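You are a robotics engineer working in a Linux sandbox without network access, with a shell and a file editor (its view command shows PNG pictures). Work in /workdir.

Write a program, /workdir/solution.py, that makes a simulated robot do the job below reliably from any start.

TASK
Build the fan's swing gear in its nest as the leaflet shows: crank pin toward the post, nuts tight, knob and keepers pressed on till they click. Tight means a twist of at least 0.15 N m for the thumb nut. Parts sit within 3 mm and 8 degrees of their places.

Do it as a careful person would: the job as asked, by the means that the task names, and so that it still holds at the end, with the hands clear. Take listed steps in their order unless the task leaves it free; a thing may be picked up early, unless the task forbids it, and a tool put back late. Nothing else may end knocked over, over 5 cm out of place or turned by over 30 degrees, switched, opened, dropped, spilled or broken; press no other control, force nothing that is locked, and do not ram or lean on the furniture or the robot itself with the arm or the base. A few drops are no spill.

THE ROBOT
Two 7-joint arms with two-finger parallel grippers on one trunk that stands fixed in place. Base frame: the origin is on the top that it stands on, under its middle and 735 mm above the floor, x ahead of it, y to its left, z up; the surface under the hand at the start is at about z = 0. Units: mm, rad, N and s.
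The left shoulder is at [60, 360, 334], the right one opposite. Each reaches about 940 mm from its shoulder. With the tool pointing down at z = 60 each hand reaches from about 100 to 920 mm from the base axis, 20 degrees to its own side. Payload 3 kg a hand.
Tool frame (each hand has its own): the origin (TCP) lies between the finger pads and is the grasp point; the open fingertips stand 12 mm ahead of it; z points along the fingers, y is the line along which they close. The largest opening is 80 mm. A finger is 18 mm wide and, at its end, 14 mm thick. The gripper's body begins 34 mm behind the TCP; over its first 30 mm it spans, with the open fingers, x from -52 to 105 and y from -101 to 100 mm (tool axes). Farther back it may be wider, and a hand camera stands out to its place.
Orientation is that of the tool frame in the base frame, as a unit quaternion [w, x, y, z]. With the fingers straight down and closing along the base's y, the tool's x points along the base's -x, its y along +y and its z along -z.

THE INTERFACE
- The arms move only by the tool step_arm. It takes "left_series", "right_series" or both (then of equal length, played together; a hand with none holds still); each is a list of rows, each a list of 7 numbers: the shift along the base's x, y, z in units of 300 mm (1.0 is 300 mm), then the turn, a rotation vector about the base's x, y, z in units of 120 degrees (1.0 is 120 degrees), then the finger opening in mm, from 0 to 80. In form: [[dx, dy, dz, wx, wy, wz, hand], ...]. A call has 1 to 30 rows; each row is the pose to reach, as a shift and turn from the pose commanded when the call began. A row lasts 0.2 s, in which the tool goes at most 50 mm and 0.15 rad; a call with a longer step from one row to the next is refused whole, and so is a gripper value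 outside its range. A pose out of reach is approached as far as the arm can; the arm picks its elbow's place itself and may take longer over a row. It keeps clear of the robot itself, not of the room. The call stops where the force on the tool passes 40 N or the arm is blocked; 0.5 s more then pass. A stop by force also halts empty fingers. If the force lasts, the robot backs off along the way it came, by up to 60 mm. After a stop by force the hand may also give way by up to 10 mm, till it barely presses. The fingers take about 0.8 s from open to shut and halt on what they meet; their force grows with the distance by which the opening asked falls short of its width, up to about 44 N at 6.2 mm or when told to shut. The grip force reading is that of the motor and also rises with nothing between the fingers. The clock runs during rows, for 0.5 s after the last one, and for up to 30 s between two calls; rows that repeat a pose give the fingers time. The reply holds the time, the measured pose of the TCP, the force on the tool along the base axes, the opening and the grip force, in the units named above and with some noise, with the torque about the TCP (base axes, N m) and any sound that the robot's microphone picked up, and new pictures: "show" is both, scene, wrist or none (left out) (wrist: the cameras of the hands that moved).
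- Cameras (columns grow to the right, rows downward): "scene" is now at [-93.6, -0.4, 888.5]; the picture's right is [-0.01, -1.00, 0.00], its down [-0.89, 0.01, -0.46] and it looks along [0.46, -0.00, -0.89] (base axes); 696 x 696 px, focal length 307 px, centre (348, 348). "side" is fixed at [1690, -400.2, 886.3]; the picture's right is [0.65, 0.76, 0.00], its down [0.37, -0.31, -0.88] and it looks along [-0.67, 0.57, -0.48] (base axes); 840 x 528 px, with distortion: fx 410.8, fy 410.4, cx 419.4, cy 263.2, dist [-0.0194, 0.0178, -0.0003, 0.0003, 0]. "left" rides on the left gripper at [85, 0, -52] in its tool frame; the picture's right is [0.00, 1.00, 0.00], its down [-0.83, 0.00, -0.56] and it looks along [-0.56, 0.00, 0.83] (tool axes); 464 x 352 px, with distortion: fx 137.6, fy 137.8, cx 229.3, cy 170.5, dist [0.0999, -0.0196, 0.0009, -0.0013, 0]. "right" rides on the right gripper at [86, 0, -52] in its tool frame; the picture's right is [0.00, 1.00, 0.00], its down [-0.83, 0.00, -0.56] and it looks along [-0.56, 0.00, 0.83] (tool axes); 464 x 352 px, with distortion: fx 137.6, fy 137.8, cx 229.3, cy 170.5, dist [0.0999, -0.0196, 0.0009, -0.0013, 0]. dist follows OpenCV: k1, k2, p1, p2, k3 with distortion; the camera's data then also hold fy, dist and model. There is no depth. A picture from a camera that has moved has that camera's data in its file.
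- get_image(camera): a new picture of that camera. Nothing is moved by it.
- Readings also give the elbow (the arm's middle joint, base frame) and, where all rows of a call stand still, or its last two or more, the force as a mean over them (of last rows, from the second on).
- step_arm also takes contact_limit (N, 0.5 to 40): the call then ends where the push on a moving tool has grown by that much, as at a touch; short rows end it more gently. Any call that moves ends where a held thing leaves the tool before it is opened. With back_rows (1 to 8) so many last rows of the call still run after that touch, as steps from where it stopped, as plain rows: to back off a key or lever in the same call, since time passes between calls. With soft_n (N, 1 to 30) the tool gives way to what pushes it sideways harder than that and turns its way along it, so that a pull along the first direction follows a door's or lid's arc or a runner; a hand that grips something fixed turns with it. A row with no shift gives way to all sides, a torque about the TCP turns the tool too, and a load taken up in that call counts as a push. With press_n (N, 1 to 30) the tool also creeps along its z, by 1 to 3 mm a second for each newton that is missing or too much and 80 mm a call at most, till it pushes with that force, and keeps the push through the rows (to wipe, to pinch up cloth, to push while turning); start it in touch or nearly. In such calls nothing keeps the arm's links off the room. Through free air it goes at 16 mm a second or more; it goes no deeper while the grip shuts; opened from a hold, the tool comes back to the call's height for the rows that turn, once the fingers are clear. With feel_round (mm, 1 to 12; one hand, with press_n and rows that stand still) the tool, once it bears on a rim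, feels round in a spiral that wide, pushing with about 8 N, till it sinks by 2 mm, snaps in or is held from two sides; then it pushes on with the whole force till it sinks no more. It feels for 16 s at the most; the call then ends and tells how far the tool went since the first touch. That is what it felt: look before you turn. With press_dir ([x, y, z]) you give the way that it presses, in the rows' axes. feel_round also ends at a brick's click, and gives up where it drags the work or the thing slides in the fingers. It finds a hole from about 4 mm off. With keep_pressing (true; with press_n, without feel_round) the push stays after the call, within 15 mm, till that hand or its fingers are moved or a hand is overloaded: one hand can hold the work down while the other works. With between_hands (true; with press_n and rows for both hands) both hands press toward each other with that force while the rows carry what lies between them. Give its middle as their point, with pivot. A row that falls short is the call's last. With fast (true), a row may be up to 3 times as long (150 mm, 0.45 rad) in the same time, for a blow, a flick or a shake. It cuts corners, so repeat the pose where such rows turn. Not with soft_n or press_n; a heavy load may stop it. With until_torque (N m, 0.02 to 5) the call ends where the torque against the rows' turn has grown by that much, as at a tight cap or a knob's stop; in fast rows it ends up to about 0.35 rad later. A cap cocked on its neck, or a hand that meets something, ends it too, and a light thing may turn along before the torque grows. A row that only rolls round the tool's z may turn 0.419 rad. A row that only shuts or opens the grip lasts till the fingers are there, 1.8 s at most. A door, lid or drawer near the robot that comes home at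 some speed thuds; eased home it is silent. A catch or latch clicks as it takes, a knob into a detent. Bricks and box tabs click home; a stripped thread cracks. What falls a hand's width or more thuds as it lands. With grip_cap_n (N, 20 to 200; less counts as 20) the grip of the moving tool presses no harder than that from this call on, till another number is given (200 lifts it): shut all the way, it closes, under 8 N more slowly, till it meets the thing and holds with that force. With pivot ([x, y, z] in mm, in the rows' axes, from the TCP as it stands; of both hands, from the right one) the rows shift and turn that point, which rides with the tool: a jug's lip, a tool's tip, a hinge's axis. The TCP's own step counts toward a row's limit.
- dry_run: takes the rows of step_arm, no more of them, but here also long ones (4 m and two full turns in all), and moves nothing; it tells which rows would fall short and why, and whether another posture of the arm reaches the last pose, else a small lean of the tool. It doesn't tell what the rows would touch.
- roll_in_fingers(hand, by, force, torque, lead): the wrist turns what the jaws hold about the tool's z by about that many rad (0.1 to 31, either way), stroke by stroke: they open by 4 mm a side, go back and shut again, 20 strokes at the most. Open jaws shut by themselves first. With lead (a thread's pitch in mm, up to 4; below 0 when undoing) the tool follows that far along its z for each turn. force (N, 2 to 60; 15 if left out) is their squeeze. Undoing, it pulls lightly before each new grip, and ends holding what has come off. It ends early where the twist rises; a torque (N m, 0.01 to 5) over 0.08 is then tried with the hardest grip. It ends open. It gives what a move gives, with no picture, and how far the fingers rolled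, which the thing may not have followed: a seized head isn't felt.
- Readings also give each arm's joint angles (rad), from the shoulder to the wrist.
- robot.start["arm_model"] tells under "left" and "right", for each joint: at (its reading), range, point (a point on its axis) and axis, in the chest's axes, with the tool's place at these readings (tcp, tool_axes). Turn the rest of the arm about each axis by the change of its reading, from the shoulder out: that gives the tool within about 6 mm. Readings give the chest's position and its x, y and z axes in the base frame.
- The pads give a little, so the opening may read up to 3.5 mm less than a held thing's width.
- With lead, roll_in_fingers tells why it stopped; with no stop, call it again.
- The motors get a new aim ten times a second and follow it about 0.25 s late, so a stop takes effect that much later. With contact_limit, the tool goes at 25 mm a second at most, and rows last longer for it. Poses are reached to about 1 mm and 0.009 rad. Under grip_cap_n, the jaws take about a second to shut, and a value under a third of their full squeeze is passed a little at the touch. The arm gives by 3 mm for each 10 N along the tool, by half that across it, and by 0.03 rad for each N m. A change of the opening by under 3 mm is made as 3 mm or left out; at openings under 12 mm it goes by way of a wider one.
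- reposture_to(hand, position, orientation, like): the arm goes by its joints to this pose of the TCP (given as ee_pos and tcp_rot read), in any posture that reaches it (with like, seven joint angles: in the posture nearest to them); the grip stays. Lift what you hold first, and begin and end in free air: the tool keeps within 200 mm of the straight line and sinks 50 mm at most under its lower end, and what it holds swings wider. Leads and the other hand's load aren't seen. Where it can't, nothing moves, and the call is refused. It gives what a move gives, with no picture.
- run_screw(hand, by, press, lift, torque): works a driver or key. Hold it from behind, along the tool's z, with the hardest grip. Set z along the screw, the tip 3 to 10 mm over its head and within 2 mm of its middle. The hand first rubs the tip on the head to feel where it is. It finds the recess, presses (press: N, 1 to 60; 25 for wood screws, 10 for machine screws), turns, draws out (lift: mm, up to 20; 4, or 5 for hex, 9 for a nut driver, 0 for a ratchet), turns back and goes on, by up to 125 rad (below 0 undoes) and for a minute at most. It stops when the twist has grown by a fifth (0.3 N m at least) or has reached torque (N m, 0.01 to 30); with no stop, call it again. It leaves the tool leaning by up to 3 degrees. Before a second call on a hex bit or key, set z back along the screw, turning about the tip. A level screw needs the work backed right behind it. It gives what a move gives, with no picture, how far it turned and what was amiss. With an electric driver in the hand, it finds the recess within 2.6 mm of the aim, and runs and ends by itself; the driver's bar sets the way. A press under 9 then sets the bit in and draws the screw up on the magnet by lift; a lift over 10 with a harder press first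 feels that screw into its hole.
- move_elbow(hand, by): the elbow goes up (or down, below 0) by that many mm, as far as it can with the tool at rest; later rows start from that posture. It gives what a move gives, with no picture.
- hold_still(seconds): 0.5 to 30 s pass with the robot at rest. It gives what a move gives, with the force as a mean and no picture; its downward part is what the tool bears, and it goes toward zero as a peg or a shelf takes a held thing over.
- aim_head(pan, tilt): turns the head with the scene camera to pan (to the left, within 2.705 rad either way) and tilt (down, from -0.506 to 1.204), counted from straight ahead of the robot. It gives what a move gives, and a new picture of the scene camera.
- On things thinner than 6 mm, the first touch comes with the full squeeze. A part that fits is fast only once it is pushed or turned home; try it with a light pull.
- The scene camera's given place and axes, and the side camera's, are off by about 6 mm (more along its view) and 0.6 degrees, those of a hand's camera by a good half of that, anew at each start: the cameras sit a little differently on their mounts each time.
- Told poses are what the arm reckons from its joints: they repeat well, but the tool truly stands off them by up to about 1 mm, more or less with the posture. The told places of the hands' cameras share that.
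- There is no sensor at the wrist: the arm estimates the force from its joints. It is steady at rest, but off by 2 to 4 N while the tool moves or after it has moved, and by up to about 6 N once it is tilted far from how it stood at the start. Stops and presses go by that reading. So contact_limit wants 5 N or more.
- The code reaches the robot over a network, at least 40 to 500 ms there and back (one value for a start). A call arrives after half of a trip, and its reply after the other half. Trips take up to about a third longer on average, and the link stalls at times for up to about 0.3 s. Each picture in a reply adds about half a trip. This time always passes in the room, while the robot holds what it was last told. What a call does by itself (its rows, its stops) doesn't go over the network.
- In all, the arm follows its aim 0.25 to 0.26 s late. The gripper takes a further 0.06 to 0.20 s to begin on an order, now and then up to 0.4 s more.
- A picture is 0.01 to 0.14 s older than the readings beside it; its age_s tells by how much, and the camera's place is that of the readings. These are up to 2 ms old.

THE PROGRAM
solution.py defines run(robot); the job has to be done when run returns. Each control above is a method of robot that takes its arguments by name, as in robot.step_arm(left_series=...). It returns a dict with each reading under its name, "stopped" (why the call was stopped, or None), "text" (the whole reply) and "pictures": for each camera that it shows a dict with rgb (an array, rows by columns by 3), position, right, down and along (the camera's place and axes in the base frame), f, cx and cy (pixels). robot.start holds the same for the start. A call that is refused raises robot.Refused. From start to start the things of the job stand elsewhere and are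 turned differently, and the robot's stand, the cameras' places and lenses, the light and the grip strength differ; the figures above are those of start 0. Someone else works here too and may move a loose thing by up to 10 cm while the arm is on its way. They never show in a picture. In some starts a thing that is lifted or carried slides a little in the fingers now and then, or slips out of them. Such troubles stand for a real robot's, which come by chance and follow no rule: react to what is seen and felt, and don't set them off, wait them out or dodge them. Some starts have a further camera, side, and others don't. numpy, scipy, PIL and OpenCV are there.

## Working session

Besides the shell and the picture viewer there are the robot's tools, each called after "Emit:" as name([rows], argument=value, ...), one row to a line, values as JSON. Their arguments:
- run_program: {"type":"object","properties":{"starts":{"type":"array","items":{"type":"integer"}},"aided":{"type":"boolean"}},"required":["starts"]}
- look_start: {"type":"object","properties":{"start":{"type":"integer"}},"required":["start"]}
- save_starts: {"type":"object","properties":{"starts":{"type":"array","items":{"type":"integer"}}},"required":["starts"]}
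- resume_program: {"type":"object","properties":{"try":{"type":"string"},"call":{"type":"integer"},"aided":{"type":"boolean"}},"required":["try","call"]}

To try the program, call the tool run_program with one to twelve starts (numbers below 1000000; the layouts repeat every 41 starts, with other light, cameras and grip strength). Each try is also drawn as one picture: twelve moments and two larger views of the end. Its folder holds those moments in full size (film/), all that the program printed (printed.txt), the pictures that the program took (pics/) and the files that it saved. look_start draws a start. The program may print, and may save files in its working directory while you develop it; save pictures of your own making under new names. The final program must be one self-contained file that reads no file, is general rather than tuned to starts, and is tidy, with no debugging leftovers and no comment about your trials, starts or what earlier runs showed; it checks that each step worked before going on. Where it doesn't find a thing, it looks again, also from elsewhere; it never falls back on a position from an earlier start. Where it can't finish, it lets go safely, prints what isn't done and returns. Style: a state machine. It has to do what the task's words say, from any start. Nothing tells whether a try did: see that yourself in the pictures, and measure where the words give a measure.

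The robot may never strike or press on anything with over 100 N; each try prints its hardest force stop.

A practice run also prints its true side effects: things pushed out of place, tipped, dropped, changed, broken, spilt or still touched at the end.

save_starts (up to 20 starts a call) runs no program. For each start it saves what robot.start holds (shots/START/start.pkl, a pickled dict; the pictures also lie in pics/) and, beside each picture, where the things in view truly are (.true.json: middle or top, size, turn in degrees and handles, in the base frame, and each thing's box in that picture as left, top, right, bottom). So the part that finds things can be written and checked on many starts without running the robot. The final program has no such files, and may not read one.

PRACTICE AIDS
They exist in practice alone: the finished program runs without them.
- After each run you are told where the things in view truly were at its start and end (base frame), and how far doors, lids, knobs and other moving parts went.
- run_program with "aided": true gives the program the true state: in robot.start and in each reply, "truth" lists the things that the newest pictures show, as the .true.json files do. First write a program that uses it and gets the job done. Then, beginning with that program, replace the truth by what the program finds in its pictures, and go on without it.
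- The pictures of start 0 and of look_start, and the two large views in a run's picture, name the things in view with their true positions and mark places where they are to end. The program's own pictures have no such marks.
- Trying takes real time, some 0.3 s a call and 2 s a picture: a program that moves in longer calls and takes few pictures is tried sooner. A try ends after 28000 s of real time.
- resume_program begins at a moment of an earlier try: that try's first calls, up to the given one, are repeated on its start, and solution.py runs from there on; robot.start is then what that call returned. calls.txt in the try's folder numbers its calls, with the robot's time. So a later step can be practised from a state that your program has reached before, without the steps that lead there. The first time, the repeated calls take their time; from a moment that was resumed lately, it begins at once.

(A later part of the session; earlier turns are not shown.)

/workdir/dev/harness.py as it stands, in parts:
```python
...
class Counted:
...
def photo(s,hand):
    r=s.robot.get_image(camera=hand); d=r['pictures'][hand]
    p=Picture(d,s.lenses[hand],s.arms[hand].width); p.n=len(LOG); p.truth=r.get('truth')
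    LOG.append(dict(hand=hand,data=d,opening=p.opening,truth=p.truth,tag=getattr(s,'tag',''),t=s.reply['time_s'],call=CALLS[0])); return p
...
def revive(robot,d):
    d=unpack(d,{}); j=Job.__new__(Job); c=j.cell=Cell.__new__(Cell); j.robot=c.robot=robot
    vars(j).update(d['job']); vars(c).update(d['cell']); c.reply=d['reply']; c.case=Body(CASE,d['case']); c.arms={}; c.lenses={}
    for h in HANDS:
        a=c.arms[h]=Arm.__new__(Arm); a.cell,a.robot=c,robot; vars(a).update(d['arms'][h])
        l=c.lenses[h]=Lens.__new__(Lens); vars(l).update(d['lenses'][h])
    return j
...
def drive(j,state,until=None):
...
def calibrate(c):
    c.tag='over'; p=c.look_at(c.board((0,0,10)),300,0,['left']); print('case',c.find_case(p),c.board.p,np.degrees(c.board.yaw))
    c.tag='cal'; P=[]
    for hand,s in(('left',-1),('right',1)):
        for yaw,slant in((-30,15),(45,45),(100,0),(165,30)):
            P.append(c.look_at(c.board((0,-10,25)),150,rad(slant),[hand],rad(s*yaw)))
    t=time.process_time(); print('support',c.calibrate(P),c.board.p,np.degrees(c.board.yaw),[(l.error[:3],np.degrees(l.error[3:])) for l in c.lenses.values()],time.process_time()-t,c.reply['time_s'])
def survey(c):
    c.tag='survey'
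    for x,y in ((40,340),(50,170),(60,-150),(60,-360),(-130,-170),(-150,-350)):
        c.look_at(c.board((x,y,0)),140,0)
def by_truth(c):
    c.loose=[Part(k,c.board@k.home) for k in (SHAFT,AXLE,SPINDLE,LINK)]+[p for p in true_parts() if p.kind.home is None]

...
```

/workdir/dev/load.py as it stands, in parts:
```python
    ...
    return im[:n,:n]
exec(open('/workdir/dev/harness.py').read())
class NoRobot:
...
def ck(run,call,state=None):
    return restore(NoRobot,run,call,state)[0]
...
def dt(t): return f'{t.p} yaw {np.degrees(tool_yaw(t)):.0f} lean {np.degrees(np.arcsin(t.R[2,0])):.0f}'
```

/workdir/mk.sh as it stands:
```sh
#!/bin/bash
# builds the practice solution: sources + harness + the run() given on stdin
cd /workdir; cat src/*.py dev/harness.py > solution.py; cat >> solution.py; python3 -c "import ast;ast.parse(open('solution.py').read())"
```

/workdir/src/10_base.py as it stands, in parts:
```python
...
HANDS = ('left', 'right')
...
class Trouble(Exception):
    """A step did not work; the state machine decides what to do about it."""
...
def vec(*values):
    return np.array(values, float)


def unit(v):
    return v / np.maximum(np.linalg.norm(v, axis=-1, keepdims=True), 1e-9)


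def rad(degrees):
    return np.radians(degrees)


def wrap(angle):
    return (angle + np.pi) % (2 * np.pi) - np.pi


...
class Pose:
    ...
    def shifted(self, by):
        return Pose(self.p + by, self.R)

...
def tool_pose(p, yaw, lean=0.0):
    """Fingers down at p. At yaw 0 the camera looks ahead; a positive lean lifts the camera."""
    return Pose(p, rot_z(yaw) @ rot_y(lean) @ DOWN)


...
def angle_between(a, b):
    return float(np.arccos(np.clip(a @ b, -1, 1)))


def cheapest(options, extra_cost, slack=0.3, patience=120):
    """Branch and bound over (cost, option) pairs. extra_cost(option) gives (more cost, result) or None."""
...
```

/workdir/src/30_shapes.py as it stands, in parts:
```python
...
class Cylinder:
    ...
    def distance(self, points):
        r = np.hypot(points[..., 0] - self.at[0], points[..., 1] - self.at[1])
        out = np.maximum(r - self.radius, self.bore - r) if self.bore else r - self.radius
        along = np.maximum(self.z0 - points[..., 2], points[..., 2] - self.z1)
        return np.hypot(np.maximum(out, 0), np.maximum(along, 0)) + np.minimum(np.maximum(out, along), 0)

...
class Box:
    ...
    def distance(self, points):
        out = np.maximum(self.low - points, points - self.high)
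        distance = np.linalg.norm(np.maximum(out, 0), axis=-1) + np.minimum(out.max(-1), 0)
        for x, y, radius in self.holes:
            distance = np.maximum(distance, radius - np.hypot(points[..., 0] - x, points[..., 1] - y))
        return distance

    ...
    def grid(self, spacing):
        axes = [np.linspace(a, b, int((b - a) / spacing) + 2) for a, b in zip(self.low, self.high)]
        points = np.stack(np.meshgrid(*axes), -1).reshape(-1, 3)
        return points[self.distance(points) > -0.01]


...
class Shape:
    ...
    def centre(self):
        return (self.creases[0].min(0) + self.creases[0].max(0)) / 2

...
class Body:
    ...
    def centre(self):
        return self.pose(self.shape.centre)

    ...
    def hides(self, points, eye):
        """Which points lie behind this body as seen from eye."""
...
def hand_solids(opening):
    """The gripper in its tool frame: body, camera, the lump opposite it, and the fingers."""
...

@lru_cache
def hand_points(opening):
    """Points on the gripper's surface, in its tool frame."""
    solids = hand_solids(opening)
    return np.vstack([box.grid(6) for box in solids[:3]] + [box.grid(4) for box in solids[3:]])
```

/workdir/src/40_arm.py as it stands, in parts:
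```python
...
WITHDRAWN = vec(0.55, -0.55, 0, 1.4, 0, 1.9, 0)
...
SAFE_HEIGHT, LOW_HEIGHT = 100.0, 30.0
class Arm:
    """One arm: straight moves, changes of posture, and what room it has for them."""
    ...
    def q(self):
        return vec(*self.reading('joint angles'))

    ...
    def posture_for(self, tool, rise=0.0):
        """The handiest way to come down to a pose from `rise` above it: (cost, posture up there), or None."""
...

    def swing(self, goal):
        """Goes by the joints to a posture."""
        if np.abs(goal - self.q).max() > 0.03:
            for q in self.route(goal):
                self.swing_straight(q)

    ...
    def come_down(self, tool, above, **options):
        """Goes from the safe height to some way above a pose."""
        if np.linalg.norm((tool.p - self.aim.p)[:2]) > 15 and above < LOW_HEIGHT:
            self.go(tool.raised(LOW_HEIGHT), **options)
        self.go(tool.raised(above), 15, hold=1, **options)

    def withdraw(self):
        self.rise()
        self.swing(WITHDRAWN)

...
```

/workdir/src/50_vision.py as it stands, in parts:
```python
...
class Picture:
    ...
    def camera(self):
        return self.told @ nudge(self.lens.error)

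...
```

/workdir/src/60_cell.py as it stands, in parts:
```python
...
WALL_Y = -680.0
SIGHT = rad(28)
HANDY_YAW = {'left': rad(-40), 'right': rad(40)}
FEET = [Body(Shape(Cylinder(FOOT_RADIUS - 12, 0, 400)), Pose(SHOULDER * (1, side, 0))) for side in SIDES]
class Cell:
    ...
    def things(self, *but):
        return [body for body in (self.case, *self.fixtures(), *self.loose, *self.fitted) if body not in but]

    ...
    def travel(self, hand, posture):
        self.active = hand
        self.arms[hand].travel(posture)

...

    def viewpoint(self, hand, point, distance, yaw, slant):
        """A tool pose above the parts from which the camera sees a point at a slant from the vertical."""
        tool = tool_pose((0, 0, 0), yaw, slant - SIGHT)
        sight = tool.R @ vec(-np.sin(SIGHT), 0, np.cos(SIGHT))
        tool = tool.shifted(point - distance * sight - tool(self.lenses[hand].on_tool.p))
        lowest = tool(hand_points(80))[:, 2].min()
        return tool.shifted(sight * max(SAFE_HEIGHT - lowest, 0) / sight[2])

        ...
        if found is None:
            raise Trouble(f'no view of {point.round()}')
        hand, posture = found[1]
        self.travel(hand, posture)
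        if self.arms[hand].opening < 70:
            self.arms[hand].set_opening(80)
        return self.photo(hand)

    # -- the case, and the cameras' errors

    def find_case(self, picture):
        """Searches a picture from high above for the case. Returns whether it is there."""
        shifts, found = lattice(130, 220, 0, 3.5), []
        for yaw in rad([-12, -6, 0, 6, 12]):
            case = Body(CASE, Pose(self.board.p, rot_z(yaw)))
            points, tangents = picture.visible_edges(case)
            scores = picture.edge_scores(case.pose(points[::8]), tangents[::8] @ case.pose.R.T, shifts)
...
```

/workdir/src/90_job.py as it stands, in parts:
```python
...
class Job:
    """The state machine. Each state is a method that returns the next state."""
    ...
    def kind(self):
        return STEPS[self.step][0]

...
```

View /tmp/s.png

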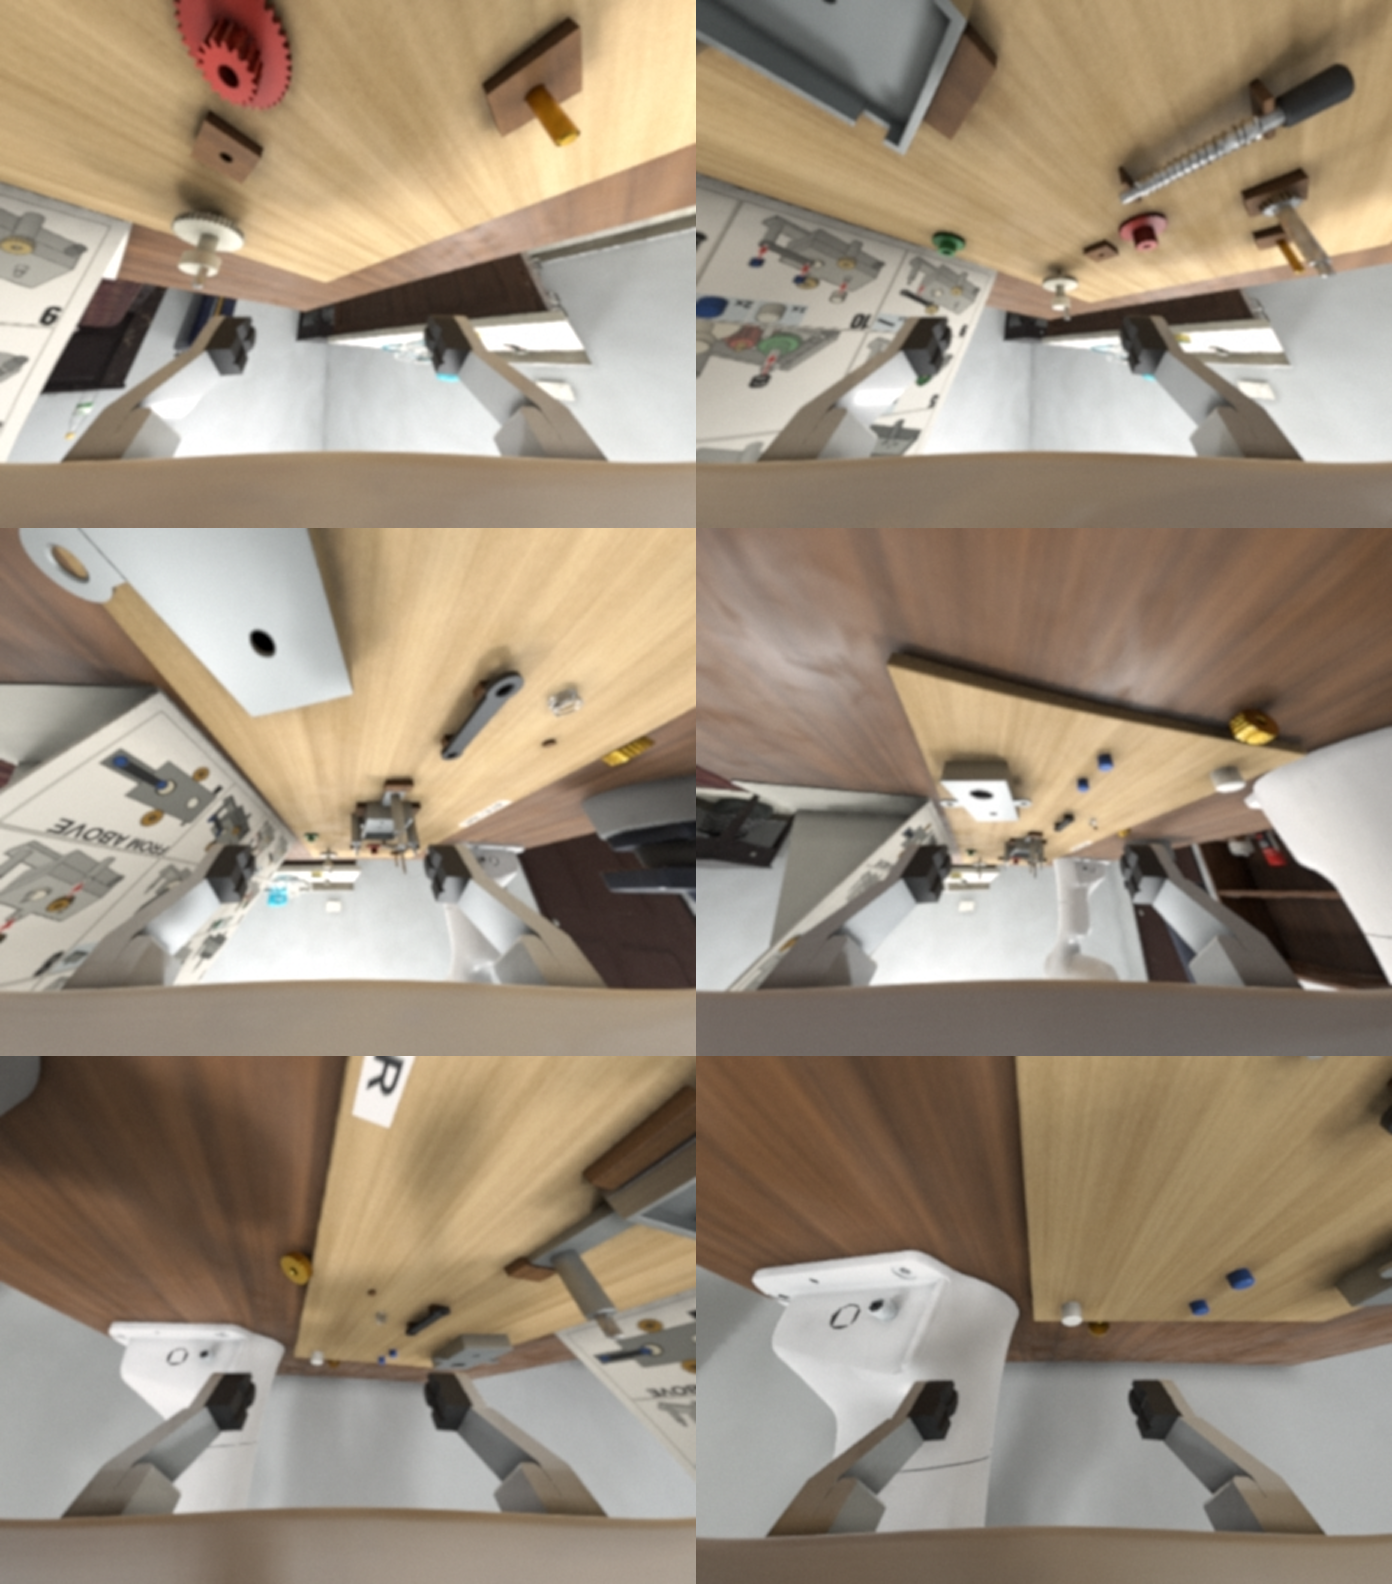

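```bash
cd /workdir && python3 - <<'E'
import re
s=open('src/60_cell.py').read()
a=s.index('    def viewpoint(self'); b=s.index('    # -- the case, and')
new='''    def viewpoint(self, hand, point, distance, yaw, lean, sight):
        """The tool pose from which the camera sees a point at the angle `sight` from the fingers' direction."""
        tool = tool_pose((0, 0, 0), yaw, lean)
        return tool.shifted(point - tool(self.lenses[hand].on_tool.p + distance * vec(-np.sin(sight), 0, np.cos(sight))))

    def clears(self, tool, floor):
        """Whether the open hand stays above a height, and well above everything near it."""
        points = tool(hand_points(80))[::3]
        for body in self.things() if points[:, 2].min() >= floor else ():
            near = np.linalg.norm((points - body.centre)[:, :2], axis=1) < body.shape.radius + 20
            if (points[near, 2] < body.points[:, 2].max() + 15).any():
                return False
        return points[:, 2].min() >= floor

    def look_at(self, point, distance, slant, sight=SIGHT, floor=SAFE_HEIGHT, hands=HANDS, yaw=None, unlike=()):
        """Takes a picture of a point at a slant from the vertical, from another side than some earlier ones."""
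        others = [body for body in self.things() + FEET if body.distance(point) > 6]
        options = []
        for hand, heading, lean, farther in product(hands, rad(np.arange(-180, 180, 15)), VIEW_LEANS, range(0, 200, 15)):
            tool = self.viewpoint(hand, point, distance + farther, heading, lean, sight)
            eye = tool(self.lenses[hand].on_tool.p)
            cost = 2 * abs(sight - lean - slant) + farther / 50 + 0.6 * (hand != self.active)
            cost += 0.15 * abs(wrap(heading - HANDY_YAW[hand])) if yaw is None else 2 * abs(wrap(heading - yaw))
            cost += sum(4 * max(0, 0.9 - angle_between(unit(eye - point), unit(old.camera.p - point))) for old in unlike)
            if tool(hand_corners(80))[:, 2].min() >= floor:
                options.append((cost, (hand, tool, eye)))

        def reach(option):
            hand, tool, eye = option
            rise = max(SAFE_HEIGHT - tool(hand_corners(80))[:, 2].min(), 0)
            found = self.clears(tool) and self.arms[hand].posture_for(tool, rise)
            if found:
                hidden = any(body.hides(point[None], eye)[0] for body in others)
                return 0.5 * found[0] + 3 * hidden, (hand, found[1], tool)

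        found = cheapest(options, reach)
        if found is None:
            raise Trouble(f'no view of {point.round()}')
        hand, posture, tool = found[1]
        self.travel(hand, posture)
        arm = self.arms[hand]
        if arm.opening < 70 or np.linalg.norm(arm.aim.p - tool.p) > 3:
            arm.come_down(tool, 0, opening=80)
        return self.photo(hand)

'''
new=new.replace('''    def clears(self, tool, floor):
        """Whether the open hand stays above a height, and well above everything near it."""
        points = tool(hand_points(80))[::3]
        for body in self.things() if points[:, 2].min() >= floor else ():
            near = np.linalg.norm((points - body.centre)[:, :2], axis=1) < body.shape.radius + 20
            if (points[near, 2] < body.points[:, 2].max() + 15).any():
                return False
        return points[:, 2].min() >= floor
''','''    def clears(self, tool):
        """Whether the open hand stays well above everything near it."""
        points = tool(hand_points(80)[::3])
        for body in self.things():
            near = np.linalg.norm((points - body.centre)[:, :2], axis=1) < body.shape.radius + 20
            if (points[near, 2] < body.points[:, 2].max() + 15).any():
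                return False
        return True
''')
s=s[:a]+new+s[b:]
s=s.replace("SIGHT = rad(28)\n","SIGHT, CLOSE_SIGHT = rad(28), rad(10)\nVIEW_LEANS = rad(np.arange(-35, 36, 7))\nLOOK_HEIGHT = 50.0\n")
open('src/60_cell.py','w').write(s)
s=open('src/30_shapes.py').read()
s=s.replace('''@lru_cache
def hand_points''','''@lru_cache
def hand_corners(opening):
    return np.vstack([box.grid(1000) for box in hand_solids(opening)])


@lru_cache
def hand_points''')
open('src/30_shapes.py','w').write(s)
s=open('src/40_arm.py').read()
s=s.replace("if np.abs(goal - self.q).max() > 0.03:","if np.abs(goal - self.q).max() > slack:").replace("def swing(self, goal):","def swing(self, goal, slack=0.03):").replace("self.swing(WITHDRAWN)","self.swing(WITHDRAWN, 0.15)")
open('src/40_arm.py','w').write(s)
s=open('dev/harness.py').read()
s=s.replace("p=c.look_at(c.board((0,0,10)),300,0,['left'])","p=c.look_at(c.board((0,0,10)),300,rad(25),hands=['left'])")
s=s.replace("((-30,15),(45,45),(100,0),(165,30))","((-30,41,28),(45,11,28),(100,45,10),(165,26,40))").replace("for yaw,slant in(","for yaw,slant,sight in(").replace("150,rad(slant),[hand],rad(s*yaw)))","150,rad(slant),rad(sight),hands=[hand],yaw=rad(s*yaw)))")
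s=s.replace("((40,340),(50,170),(60,-150),(60,-360),(-130,-170),(-150,-350))","((70,330),(70,120),(70,-180),(70,-380),(-130,-170),(-130,-400))").replace("c.look_at(c.board((x,y,0)),140,0)","c.look_at(c.board((x,y,0)),150,rad(28))")
open('dev/harness.py','w').write(s)
E
cat > dev/run_log.py <<'E'
def run(robot):
    import sys
    out=sys.stdout; sys.stdout=open('dev.txt','w')
    j=Job(Counted(robot)); c=j.cell
    try:
        calibrate(c); survey(c); print('surveyed',c.reply['time_s'])
        by_truth(c)
        for part in sorted(c.loose,key=lambda p:-p.centre[1]):
            c.tag='inspect '+part.kind.name; d=max(80,2.2*part.shape.radius+30); t=time.process_time()
            try:
                p=c.look_at(part.centre,d,rad(10),CLOSE_SIGHT,LOOK_HEIGHT); q=c.look_at(part.centre,d,rad(45),CLOSE_SIGHT,LOOK_HEIGHT,unlike=[p])
                print(part.kind.name,part.centre,p.camera.p-part.centre,q.camera.p-part.centre,c.reply['time_s'],time.process_time()-t)
            except Trouble as e: print(part.kind.name,e)
    finally:
        drive(j,j.choose,lambda j,n:True); sys.stdout.close(); sys.stdout=out
E
./mk.sh < dev/run_log.py; cat > /tmp/t.py <<'E'
exec(open('/workdir/dev/load.py').read())
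def last(run):
    c=pickle.load(open(f'/workdir/runs/{run}/ck.pkl','rb')); k=max(c); return revive(NoRobot,c[k])
j=last('016_start9'); c=j.cell
def trav(h,q): print('  travel',h,q)
c.travel=trav; c.photo=lambda h:None
Arm.come_down=lambda s,t,a,**k: print('  down',dt(t))
for part in c.loose:
    t=time.time(); d=max(80,2.2*part.shape.radius+30); print(part.kind.name,part.centre)
    for s in (10,45): c.look_at(part.centre,d,rad(s),CLOSE_SIGHT,LOOK_HEIGHT)
    print('  ',time.time()-t)
E
python3 /tmp/t.py
```

```text
worm shaft [245.27 220.2   26.07]
  travel right [ 1.18  0.58 -0.01  1.84  0.    0.72  0.91]
  down [308.   236.91  93.42] yaw 15 lean 0
  travel left [ 0.69 -0.15 -0.08  2.88  0.05  1.02 -3.09]
  down [232.14 228.36 117.89] yaw 150 lean -35
   1.6106183528900146
idler axle [220.91 370.22  31.37]
  travel right [ 1.19  0.96  0.11  1.15 -0.1   1.03  1.31]
  down [290.62 370.13  71.63] yaw -0 lean 0
  travel right [ 1.25  0.93  0.04  1.24  0.66  1.1  -1.96]
  down [188.09 379.12 104.33] yaw 165 lean -35
   1.9183681011199951
clutch spindle [220.84 300.22  43.57]
  travel right [ 1.14  0.86  0.2   1.35 -0.18  0.95  0.59]
  down [269.64 348.89  88.31] yaw 45 lean 0
  travel right [ 1.25  0.67  0.02  1.71  0.85  0.81 -1.97]
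  down [194.23 315.7  119.75] yaw 150 lean -35
   1.5671286582946777
link [ 285.4  -149.85   22.57]
  travel left [ 1.08  0.52  0.04  1.95 -0.03  0.68  0.35]
  down [ 332.86 -198.01   75.99] yaw -45 lean 0
  travel left [ 1.59  0.5  -0.23  2.3   1.   -0.28 -0.41]
  down [ 302.54 -167.7   105.1 ] yaw -45 lean -35
   0.48389649391174316
idler gear [294. 279.  23.]
  travel left [ 0.73 -0.17 -0.26  2.94 -0.24  0.47 -0.35]
  down [330.36 215.03  68.4 ] yaw -60 lean 7
  travel left [-1.05  0.37  0.77  2.81 -2.2  -0.41  0.35]
  down [293.5  233.48  84.76] yaw -90 lean -35
   1.1468071937561035
crank gear [409. 305.  44.]
  travel left [ 0.51 -0.07 -0.17  2.88 -0.04  0.33 -1.46]
  down [390.72 238.73  90.96] yaw -105 lean 0
  travel left [-0.55 -0.07  0.68  2.81  1.4   0.61 -2.45]
  down [416.12 276.5  121.9 ] yaw -75 lean -35
   0.6359105110168457
worm gear [436. 171.  20.]
  travel left [ 0.73  0.05 -0.11  2.69  0.3   0.44 -2.02]
  down [389.83 125.54  67.51] yaw -135 lean -7
  travel left [ 0.41  0.09  0.12  2.61  0.61  0.63 -2.36]
  down [393.85 129.56  68.91] yaw -135 lean -21
   1.3552405834197998
lid [ 409. -233.   23.]
  travel left [ 0.96  0.83  0.08  1.32 -0.07  1.    0.27]
  down [ 448.46 -273.17  140.48] yaw -45 lean 0
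  travel left [ 0.92  0.5   0.04  2.   -1.27  0.12  1.39]
  down [ 393.61 -218.32  151.53] yaw -45 lean -35
   2.0230836868286133
thumb nut [ 140. -106.    9.]
  travel left [ 1.38  0.32 -0.05  2.3   0.03  0.53  0.52]
  down [ 187.38 -154.08   63.03] yaw -45 lean 0
  travel left [ 1.21  0.23  0.15  2.42  0.97  0.72 -2.34]
  down [  95.91 -117.3    70.76] yaw -165 lean -35
   0.6510581970214844
thumb nut [ 231. -384.   12.]
  travel left [ 1.18  1.05  0.13  1.01 -0.13  1.1   1.31]
  down [ 298.5  -384.5    66.03] yaw -0 lean 0
  travel left [ 1.28  1.   -0.02  1.12  0.69  1.16 -1.95]
  down [ 197.15 -392.55   84.37] yaw -165 lean -35
   0.7820520401000977
pull knob [ 190. -333.   21.]
  travel left [ 1.29  0.82 -0.04  1.4   0.17  0.96  1.16]
  down [ 263.58 -333.5    66.4 ] yaw -0 lean 7
  travel left [ 1.25  0.77  0.02  1.51  0.72  1.03 -2.05]
  down [ 186.89 -333.32  125.19] yaw -165 lean -35
   3.2582767009735107
keeper [ 312. -326.   18.]
  travel left [ 1.21  0.99 -0.03  1.14 -0.03  0.91  0.43]
  down [ 357.46 -372.17   65.51] yaw -45 lean -7
  travel left [ 1.09  0.81  0.09  1.58 -1.    0.32  1.25]
  down [ 343.83 -358.54   79.76] yaw -45 lean -35
   0.4850037097930908
keeper [ 312. -281.   18.]
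  travel left [ 1.17  0.82 -0.    1.43 -0.06  0.77  0.43]
  down [ 357.46 -327.17   65.51] yaw -45 lean -7
  travel left [ 1.07  0.7   0.06  1.75 -1.13  0.24  1.38]
  down [ 343.83 -313.54   79.76] yaw -45 lean -35
   0.4785194396972656
clutch spring [ 238. -162.   17.]
  travel left [ 1.2   0.46 -0.    2.08 -0.1   0.49  0.5 ]
  down [ 283.46 -208.17   64.51] yaw -45 lean -7
  travel left [ 1.46  0.47 -0.11  2.35  0.47 -0.3  -0.17]
  down [ 260.32 -201.67   78.76] yaw -60 lean -35
   0.5267238616943359
```

Emit:
run_program(starts=[1,3,6,9,15,0,4,5,12,13], aided=true)

```text
start 1: the program ran to its end; ended at 373 s after 166 calls; force stops 0; side effects: none; picture: runs/020_start1/film.png
truly, at the start (base frame, mm): worm shaft middle [294.0, 120.0, 26.0], turned -90.0 degrees; clutch spindle middle [270.0, 200.0, 44.0], turned -90.0 degrees; idler gear middle [405.0, 319.0, 23.0], turned 19.0 degrees; crank gear middle [361.0, 212.0, 44.0], turned -36.0 degrees; worm gear middle [499.0, 28.0, 20.0], turned -34.0 degrees; gear case lid middle [430.0, -275.0, 23.0], turned -90.0 degrees; swing link middle [335.0, -250.0, 23.0], turned -90.0 degrees; thumb nut middle [238.0, -245.0, 19.0], turned -55.0 degrees; pull knob middle [189.0, -345.0, 9.0], turned 80.0 degrees; link keeper middle [363.0, -436.0, 18.0], turned 50.0 degrees; link keeper middle [416.0, -363.0, 18.0], turned 66.0 degrees; swing gear leaflet middle [632.0, -50.0, 133.0], turned -90.0 degrees; gear case middle [360.0, -68.0, 45.0], turned -90.0 degrees; swing gear board middle [360.0, -50.0, 14.0], turned -90.0 degrees
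truly, at the end (base frame, mm): worm shaft middle [294.0, 120.0, 26.0], turned -90.0 degrees; clutch spindle middle [270.0, 200.0, 44.0], turned -90.0 degrees; idler gear middle [405.0, 319.0, 23.0], turned 19.0 degrees; crank gear middle [361.0, 212.0, 44.0], turned -36.0 degrees; worm gear middle [499.0, 28.0, 20.0], turned -34.0 degrees; gear case lid middle [430.0, -275.0, 23.0], turned -90.0 degrees; swing link middle [335.0, -250.0, 23.0], turned -90.0 degrees; thumb nut middle [238.0, -245.0, 19.0], turned -55.0 degrees; thumb nut middle [201.0, -479.0, 9.0], turned -6.0 degrees; pull knob middle [189.0, -345.0, 9.0], turned 80.0 degrees; link keeper middle [363.0, -436.0, 18.0], turned 50.0 degrees; link keeper middle [416.0, -363.0, 18.0], turned 66.0 degrees

start 3: the program ran to its end; ended at 318 s after 160 calls; force stops 0; side effects: none; picture: runs/020_start3/film.png
truly, at the start (base frame, mm): worm shaft middle [294.0, 220.0, 26.0], turned -90.0 degrees; clutch spindle middle [270.0, 300.0, 44.0], turned -90.0 degrees; idler gear middle [318.0, 417.0, 23.0], turned -174.0 degrees; crank gear middle [463.0, 345.0, 44.0], turned -14.0 degrees; worm gear middle [414.0, -83.0, 20.0], turned -154.0 degrees; gear case lid middle [435.0, -239.0, 23.0], turned 78.0 degrees; swing link middle [335.0, -150.0, 23.0], turned -90.0 degrees; thumb nut middle [212.0, -133.0, 19.0], turned 38.0 degrees; thumb nut middle [192.0, -261.0, 11.0], turned 148.0 degrees; pull knob middle [241.0, -353.0, 21.0], turned 69.0 degrees; link keeper middle [415.0, -362.0, 18.0], turned -178.0 degrees; link keeper middle [423.0, -331.0, 18.0], turned 97.0 degrees; swing gear leaflet middle [632.0, 50.0, 133.0], turned -90.0 degrees; gear case middle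 [360.0, 32.0, 45.0], turned -90.0 degrees; swing gear board middle [360.0, 50.0, 14.0], turned -90.0 degrees
truly, at the end (base frame, mm): worm shaft middle [294.0, 220.0, 26.0], turned -90.0 degrees; idler gear middle [318.0, 417.0, 23.0], turned -174.0 degrees; crank gear middle [463.0, 345.0, 44.0], turned -14.0 degrees; worm gear middle [414.0, -83.0, 20.0], turned -154.0 degrees; gear case lid middle [435.0, -239.0, 23.0], turned 78.0 degrees; swing link middle [335.0, -150.0, 23.0], turned -90.0 degrees; thumb nut middle [212.0, -133.0, 19.0], turned 38.0 degrees; thumb nut middle [192.0, -261.0, 11.0], turned 148.0 degrees; pull knob middle [241.0, -353.0, 21.0], turned 69.0 degrees; link keeper middle [415.0, -362.0, 18.0], turned -178.0 degrees; link keeper middle [423.0, -331.0, 18.0], turned 97.0 degrees

start 6: the program crashed; ended at 74 s after 33 calls; force stops 0; side effects: none; picture: runs/020_start6/film.png
truly, at the start (base frame, mm): worm shaft middle [244.0, 270.0, 26.0], turned -90.0 degrees; clutch spindle middle [220.0, 350.0, 44.0], turned -90.0 degrees; idler axle middle [220.0, 420.0, 32.0], turned -90.0 degrees; idler gear middle [277.0, 364.0, 23.0], turned 25.0 degrees; crank gear middle [419.0, 322.0, 44.0], turned 134.0 degrees; worm gear middle [412.0, 129.0, 20.0], turned 179.0 degrees; clutch spring middle [132.0, -101.0, 5.0], turned 139.0 degrees; gear case lid middle [320.0, -340.0, 19.0], turned -5.0 degrees; swing link middle [285.0, -100.0, 23.0], turned -90.0 degrees; thumb nut middle [155.0, -148.0, 19.0], turned 107.0 degrees; thumb nut middle [-3.0, -190.0, 7.0], turned -35.0 degrees; pull knob middle [180.0, -247.0, 21.0], turned 59.0 degrees; link keeper middle [317.0, -217.0, 18.0], turned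 115.0 degrees; swing gear leaflet middle [590.0, 111.0, 133.0], turned -90.0 degrees
truly, at the end (base frame, mm): worm shaft middle [244.0, 270.0, 26.0], turned -90.0 degrees; clutch spindle middle [220.0, 350.0, 44.0], turned -90.0 degrees; idler axle middle [220.0, 420.0, 32.0], turned -90.0 degrees; idler gear middle [277.0, 364.0, 23.0], turned 25.0 degrees; crank gear middle [419.0, 322.0, 44.0], turned 134.0 degrees; worm gear middle [412.0, 129.0, 20.0], turned 179.0 degrees; clutch spring middle [132.0, -101.0, 5.0], turned 139.0 degrees; gear case lid middle [320.0, -340.0, 19.0], turned -5.0 degrees; swing link middle [285.0, -100.0, 23.0], turned -90.0 degrees; thumb nut middle [155.0, -148.0, 19.0], turned 107.0 degrees; thumb nut middle [-3.0, -190.0, 7.0], turned -35.0 degrees; pull knob middle [180.0, -247.0, 21.0], turned 59.0 degrees; link keeper middle [317.0, -217.0, 18.0], turned 115.0 degrees; link keeper middle [345.0, -253.0, 18.0], turned -113.0 degrees; swing gear leaflet middle [590.0, 111.0, 133.0], turned -90.0 degrees
Traceback (most recent call last):
  File "solution.py", line 1468, in run
    calibrate(c); survey(c); print('surveyed',c.reply['time_s'])
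                  ~~~~~~^^^
  File "solution.py", line 1455, in survey
    c.look_at(c.board((x,y,0)),150,rad(28))
    ~~~~~~~~~^^^^^^^^^^^^^^^^^^^^^^^^^^^^^^
  File "solution.py", line 1021, in look_at
    self.travel(hand, posture)
    ~~~~~~~~~~~^^^^^^^^^^^^^^^
  File "solution.py", line 976, in travel
    self.arms[hand].travel(posture)
    ~~~~~~~~~~~~~~~~~~~~~~^^^^^^^^^
  File "solution.py", line 725, in travel
    self.swing(goal)
    ~~~~~~~~~~^^^^^^
  File "solution.py", line 701, in swing
    self.swing_straight(q)
    ~~~~~~~~~~~~~~~~~~~^^^
  File "solution.py", line 695, in swing_straight
    raise Trouble(f'the {self.hand} arm was stopped: {reply["stopped"]}')
<run_path>.Trouble: the right arm was stopped: stopped (right hand): the arm was blocked (forearm on something outside); the commanded pose is now the measured one

start 9: the program ran to its end; ended at 310 s after 161 calls; force stops 0; side effects: none; picture: runs/020_start9/film.png
truly, at the start (base frame, mm): worm shaft middle [244.0, 220.0, 26.0], turned -90.0 degrees; clutch spindle middle [220.0, 300.0, 44.0], turned -90.0 degrees; idler gear middle [294.0, 279.0, 23.0], turned -115.0 degrees; crank gear middle [409.0, 305.0, 44.0], turned 166.0 degrees; worm gear middle [436.0, 171.0, 20.0], turned 5.0 degrees; gear case lid middle [409.0, -233.0, 23.0], turned -74.0 degrees; swing link middle [285.0, -150.0, 23.0], turned -90.0 degrees; thumb nut middle [140.0, -106.0, 9.0], turned 17.0 degrees; thumb nut middle [231.0, -384.0, 12.0], turned -177.0 degrees; pull knob middle [190.0, -333.0, 21.0], turned -19.0 degrees; link keeper middle [312.0, -326.0, 18.0], turned 55.0 degrees; link keeper middle [312.0, -281.0, 18.0], turned -166.0 degrees; swing gear leaflet middle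 [582.0, 50.0, 133.0], turned -90.0 degrees; gear case middle [310.0, 32.0, 45.0], turned -90.0 degrees; swing gear board middle [310.0, 50.0, 14.0], turned -90.0 degrees
truly, at the end (base frame, mm): worm shaft middle [244.0, 220.0, 26.0], turned -90.0 degrees; clutch spindle middle [220.0, 300.0, 44.0], turned -90.0 degrees; idler gear middle [294.0, 279.0, 23.0], turned -115.0 degrees; crank gear middle [409.0, 305.0, 44.0], turned 166.0 degrees; worm gear middle [436.0, 171.0, 20.0], turned 5.0 degrees; gear case lid middle [409.0, -233.0, 23.0], turned -74.0 degrees; swing link middle [285.0, -150.0, 23.0], turned -90.0 degrees; thumb nut middle [140.0, -106.0, 9.0], turned 17.0 degrees; thumb nut middle [231.0, -384.0, 12.0], turned -177.0 degrees; pull knob middle [190.0, -333.0, 21.0], turned -19.0 degrees; link keeper middle [312.0, -326.0, 18.0], turned 55.0 degrees

start 15: the program ran to its end; ended at 383 s after 178 calls; force stops 0; side effects: none; picture: runs/020_start15/film.png
truly, at the start (base frame, mm): worm shaft middle [294.0, 70.0, 26.0], turned -90.0 degrees; clutch spindle middle [270.0, 150.0, 44.0], turned -90.0 degrees; idler gear middle [314.0, 245.0, 23.0], turned 109.0 degrees; crank gear middle [324.0, 153.0, 44.0], turned -123.0 degrees; worm gear middle [487.0, -165.0, 20.0], turned -125.0 degrees; clutch spring middle [244.0, -303.0, 17.0], turned -23.0 degrees; gear case lid middle [471.0, -379.0, 23.0], turned -8.0 degrees; swing link middle [335.0, -300.0, 23.0], turned -90.0 degrees; thumb nut middle [178.0, -288.0, 12.0], turned 90.0 degrees; thumb nut middle [240.0, -518.0, 19.0], turned 16.0 degrees; pull knob middle [212.0, -471.0, 21.0], turned 51.0 degrees; link keeper middle [367.0, -526.0,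 8.0], turned 3.0 degrees; link keeper middle [367.0, -411.0, 18.0], turned -4.0 degrees; swing gear leaflet middle [632.0, -100.0, 133.0], turned -90.0 degrees; gear case middle [360.0, -118.0, 45.0], turned -90.0 degrees; swing gear board middle [360.0, -100.0, 14.0], turned -90.0 degrees
truly, at the end (base frame, mm): worm shaft middle [294.0, 70.0, 26.0], turned -90.0 degrees; clutch spindle middle [270.0, 150.0, 44.0], turned -90.0 degrees; idler gear middle [314.0, 245.0, 23.0], turned 109.0 degrees; crank gear middle [324.0, 153.0, 44.0], turned -123.0 degrees; worm gear middle [487.0, -165.0, 20.0], turned -125.0 degrees; gear case lid middle [471.0, -379.0, 23.0], turned -8.0 degrees; swing link middle [335.0, -300.0, 23.0], turned -90.0 degrees; thumb nut middle [178.0, -288.0, 12.0], turned 90.0 degrees; thumb nut middle [240.0, -518.0, 19.0], turned 16.0 degrees; pull knob middle [212.0, -471.0, 21.0], turned 51.0 degrees; link keeper middle [367.0, -526.0, 8.0], turned 3.0 degrees; link keeper middle [367.0, -411.0, 18.0], turned -4.0 degrees; gear case middle [360.0, -118.0, 45.0], turned -90.0 degrees; swing gear board middle [360.0, -100.0, 14.0], turned -90.0 degrees

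start 0: the program ran to its end; ended at 319 s after 167 calls; force stops 0; side effects: none; picture: runs/020_start0/film.png
truly, at the start (base frame, mm): worm shaft middle [294.0, 220.0, 26.0], turned -90.0 degrees; clutch spindle middle [270.0, 300.0, 44.0], turned -90.0 degrees; idler gear middle [428.0, 297.0, 23.0], turned 142.0 degrees; crank gear middle [338.0, 314.0, 44.0], turned -12.0 degrees; worm gear middle [417.0, 244.0, 20.0], turned 165.0 degrees; gear case lid middle [430.0, -175.0, 23.0], turned -90.0 degrees; swing link middle [335.0, -150.0, 23.0], turned -90.0 degrees; thumb nut middle [259.0, -103.0, 19.0], turned -156.0 degrees; thumb nut middle [140.0, -249.0, 7.0], turned 85.0 degrees; pull knob middle [204.0, -385.0, 9.0], turned 158.0 degrees; link keeper middle [477.0, -273.0, 18.0], turned -108.0 degrees; link keeper middle [331.0, -378.0, 6.0], turned -165.0 degrees; swing gear leaflet middle [632.0, 50.0, 133.0], turned -90.0 degrees; gear case middle [360.0, 32.0, 45.0], turned -90.0 degrees; swing gear board middle [360.0, 50.0, 14.0], turned -90.0 degrees
truly, at the end (base frame, mm): worm shaft middle [294.0, 220.0, 26.0], turned -90.0 degrees; clutch spindle middle [270.0, 300.0, 44.0], turned -90.0 degrees; idler gear middle [428.0, 297.0, 23.0], turned 142.0 degrees; crank gear middle [338.0, 314.0, 44.0], turned -12.0 degrees; worm gear middle [417.0, 244.0, 20.0], turned 165.0 degrees; gear case lid middle [430.0, -175.0, 23.0], turned -90.0 degrees; swing link middle [335.0, -150.0, 23.0], turned -90.0 degrees; thumb nut middle [259.0, -103.0, 19.0], turned -156.0 degrees; thumb nut middle [140.0, -249.0, 7.0], turned 85.0 degrees; pull knob middle [204.0, -385.0, 9.0], turned 158.0 degrees; link keeper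 middle [477.0, -273.0, 18.0], turned -108.0 degrees; link keeper middle [331.0, -378.0, 6.0], turned -165.0 degrees

start 4: the program ran to its end; ended at 341 s after 171 calls; force stops 0; side effects: none; picture: runs/020_start4/film.png
truly, at the start (base frame, mm): worm shaft middle [245.0, 270.0, 26.0], turned -90.0 degrees; clutch spindle middle [220.0, 350.0, 44.0], turned -90.0 degrees; idler gear middle [389.0, 441.0, 23.0], turned -169.0 degrees; crank gear middle [269.0, 400.0, 44.0], turned 152.0 degrees; worm gear middle [424.0, 153.0, 20.0], turned -7.0 degrees; gear case lid middle [359.0, -300.0, 23.0], turned 93.0 degrees; swing link middle [285.0, -100.0, 23.0], turned -90.0 degrees; thumb nut middle [234.0, -49.0, 19.0], turned 103.0 degrees; thumb nut middle [59.0, -223.0, 7.0], turned -36.0 degrees; pull knob middle [206.0, -209.0, 21.0], turned -132.0 degrees; link keeper middle [409.0, -189.0, 18.0], turned 47.0 degrees; swing gear leaflet middle [582.0, 100.0, 133.0], turned -90.0 degrees; gear case middle [310.0, 82.0, 45.0], turned -90.0 degrees; swing gear board middle [310.0, 100.0, 14.0], turned -90.0 degrees
truly, at the end (base frame, mm): worm shaft middle [245.0, 270.0, 26.0], turned -90.0 degrees; clutch spindle middle [220.0, 350.0, 44.0], turned -90.0 degrees; idler gear middle [389.0, 441.0, 23.0], turned -169.0 degrees; crank gear middle [269.0, 400.0, 44.0], turned 152.0 degrees; clutch spring middle [151.0, -163.0, 17.0], turned 59.0 degrees; gear case lid middle [359.0, -300.0, 23.0], turned 93.0 degrees; swing link middle [285.0, -100.0, 23.0], turned -90.0 degrees; thumb nut middle [234.0, -49.0, 19.0], turned 103.0 degrees; thumb nut middle [59.0, -223.0, 7.0], turned -36.0 degrees; pull knob middle [206.0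, -209.0, 21.0], turned -132.0 degrees; link keeper middle [409.0, -189.0, 18.0], turned 47.0 degrees; link keeper middle [363.0, -122.0, 18.0], turned 102.0 degrees; gear case middle [310.0, 82.0, 45.0], turned -90.0 degrees; swing gear board middle [310.0, 100.0, 14.0], turned -90.0 degrees; swing gear leaflet middle [582.0, 100.0, 133.0], turned -90.0 degrees

start 5: the program ran to its end; ended at 315 s after 163 calls; force stops 0; side effects: none; picture: runs/020_start5/film.png
truly, at the start (base frame, mm): worm shaft middle [294.0, 220.0, 26.0], turned -90.0 degrees; clutch spindle middle [270.0, 300.0, 44.0], turned -90.0 degrees; idler gear middle [495.0, 351.0, 23.0], turned -116.0 degrees; crank gear middle [323.0, 329.0, 44.0], turned -113.0 degrees; worm gear middle [482.0, 144.0, 20.0], turned 64.0 degrees; gear case lid middle [455.0, -177.0, 23.0], turned 75.0 degrees; swing link middle [335.0, -150.0, 23.0], turned -90.0 degrees; thumb nut middle [153.0, -77.0, 7.0], turned -1.0 degrees; thumb nut middle [279.0, -277.0, 19.0], turned -15.0 degrees; pull knob middle [164.0, -237.0, 9.0], turned -10.0 degrees; link keeper middle [404.0, -368.0, 18.0], turned -141.0 degrees; link keeper middle [376.0, -291.0, 18.0], turned 150.0 degrees; swing gear leaflet middle [634.0, 38.0, 133.0], turned -90.0 degrees
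truly, at the end (base frame, mm): worm shaft middle [294.0, 220.0, 26.0], turned -90.0 degrees; clutch spindle middle [270.0, 300.0, 44.0], turned -90.0 degrees; idler gear middle [495.0, 351.0, 23.0], turned -116.0 degrees; crank gear middle [323.0, 329.0, 44.0], turned -113.0 degrees; worm gear middle [482.0, 144.0, 20.0], turned 64.0 degrees; gear case lid middle [455.0, -177.0, 23.0], turned 75.0 degrees; swing link middle [335.0, -150.0, 23.0], turned -90.0 degrees; thumb nut middle [153.0, -77.0, 7.0], turned -1.0 degrees; thumb nut middle [279.0, -277.0, 19.0], turned -15.0 degrees; pull knob middle [164.0, -237.0, 9.0], turned -10.0 degrees; link keeper middle [404.0, -368.0, 18.0], turned -141.0 degrees; link keeper middle [376.0, -291.0, 18.0], turned 150.0 degrees

start 12: the program ran to its end; ended at 368 s after 176 calls; force stops 0; side effects: none; picture: runs/020_start12/film.png
truly, at the start (base frame, mm): worm shaft middle [294.0, 120.0, 26.0], turned -90.0 degrees; clutch spindle middle [270.0, 200.0, 44.0], turned -90.0 degrees; idler gear middle [311.0, 365.0, 23.0], turned 3.0 degrees; crank gear middle [487.0, 262.0, 44.0], turned -173.0 degrees; worm gear middle [501.0, -2.0, 20.0], turned 7.0 degrees; gear case lid middle [421.0, -274.0, 23.0], turned -90.0 degrees; swing link middle [335.0, -250.0, 23.0], turned -90.0 degrees; thumb nut middle [213.0, -278.0, 19.0], turned -19.0 degrees; thumb nut middle [276.0, -343.0, 19.0], turned 149.0 degrees; pull knob middle [269.0, -493.0, 9.0], turned -35.0 degrees; link keeper middle [429.0, -393.0, 18.0], turned -141.0 degrees; swing gear leaflet middle [636.0, -35.0, 133.0], turned -89.0 degrees; gear case middle [360.0, -68.0, 45.0], turned -90.0 degrees; swing gear board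 middle [360.0, -50.0, 14.0], turned -90.0 degrees
truly, at the end (base frame, mm): worm shaft middle [294.0, 120.0, 26.0], turned -90.0 degrees; clutch spindle middle [270.0, 200.0, 44.0], turned -90.0 degrees; idler gear middle [311.0, 365.0, 23.0], turned 3.0 degrees; crank gear middle [487.0, 262.0, 44.0], turned -173.0 degrees; worm gear middle [501.0, -2.0, 20.0], turned 7.0 degrees; gear case lid middle [421.0, -274.0, 23.0], turned -90.0 degrees; swing link middle [335.0, -250.0, 23.0], turned -90.0 degrees; thumb nut middle [213.0, -278.0, 19.0], turned -19.0 degrees; thumb nut middle [276.0, -343.0, 19.0], turned 149.0 degrees; pull knob middle [269.0, -493.0, 9.0], turned -35.0 degrees; link keeper middle [429.0, -393.0, 18.0], turned -141.0 degrees; link keeper middle [352.0, -447.0, 18.0], turned -147.0 degrees; gear case middle [360.0, -68.0, 45.0], turned -90.0 degrees; swing gear board middle [360.0, -50.0, 14.0], turned -90.0 degrees

start 13: the program ran to its end; ended at 333 s after 160 calls; force stops 0; side effects: none; picture: runs/020_start13/film.png
truly, at the start (base frame, mm): worm shaft middle [295.0, 220.0, 26.0], turned -90.0 degrees; clutch spindle middle [270.0, 300.0, 44.0], turned -90.0 degrees; idler gear middle [337.0, 334.0, 23.0], turned -14.0 degrees; crank gear middle [415.0, 276.0, 44.0], turned -59.0 degrees; worm gear middle [482.0, 242.0, 20.0], turned -88.0 degrees; gear case lid middle [490.0, -237.0, 23.0], turned 93.0 degrees; swing link middle [335.0, -150.0, 23.0], turned -90.0 degrees; thumb nut middle [202.0, -147.0, 19.0], turned -147.0 degrees; thumb nut middle [176.0, -231.0, 7.0], turned -31.0 degrees; pull knob middle [225.0, -293.0, 21.0], turned 20.0 degrees; link keeper middle [390.0, -377.0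, 6.0], turned -116.0 degrees; swing gear leaflet middle [632.0, 50.0, 133.0], turned -90.0 degrees
truly, at the end (base frame, mm): worm shaft middle [295.0, 220.0, 26.0], turned -90.0 degrees; clutch spindle middle [270.0, 300.0, 44.0], turned -90.0 degrees; idler gear middle [337.0, 334.0, 23.0], turned -14.0 degrees; crank gear middle [415.0, 276.0, 44.0], turned -59.0 degrees; worm gear middle [482.0, 242.0, 20.0], turned -88.0 degrees; gear case lid middle [490.0, -237.0, 23.0], turned 93.0 degrees; swing link middle [335.0, -150.0, 23.0], turned -90.0 degrees; thumb nut middle [202.0, -147.0, 19.0], turned -147.0 degrees; thumb nut middle [176.0, -231.0, 7.0], turned -31.0 degrees; pull knob middle [225.0, -293.0, 21.0], turned 20.0 degrees; link keeper middle [390.0, -377.0, 6.0], turned -116.0 degrees; link keeper middle [450.0, -318.0, 18.0], turned 11.0 degrees; gear case middle [360.0, 32.0, 45.0], turned -90.0 degrees; swing gear board middle [360.0, 50.0, 14.0], turned -90.0 degrees
```

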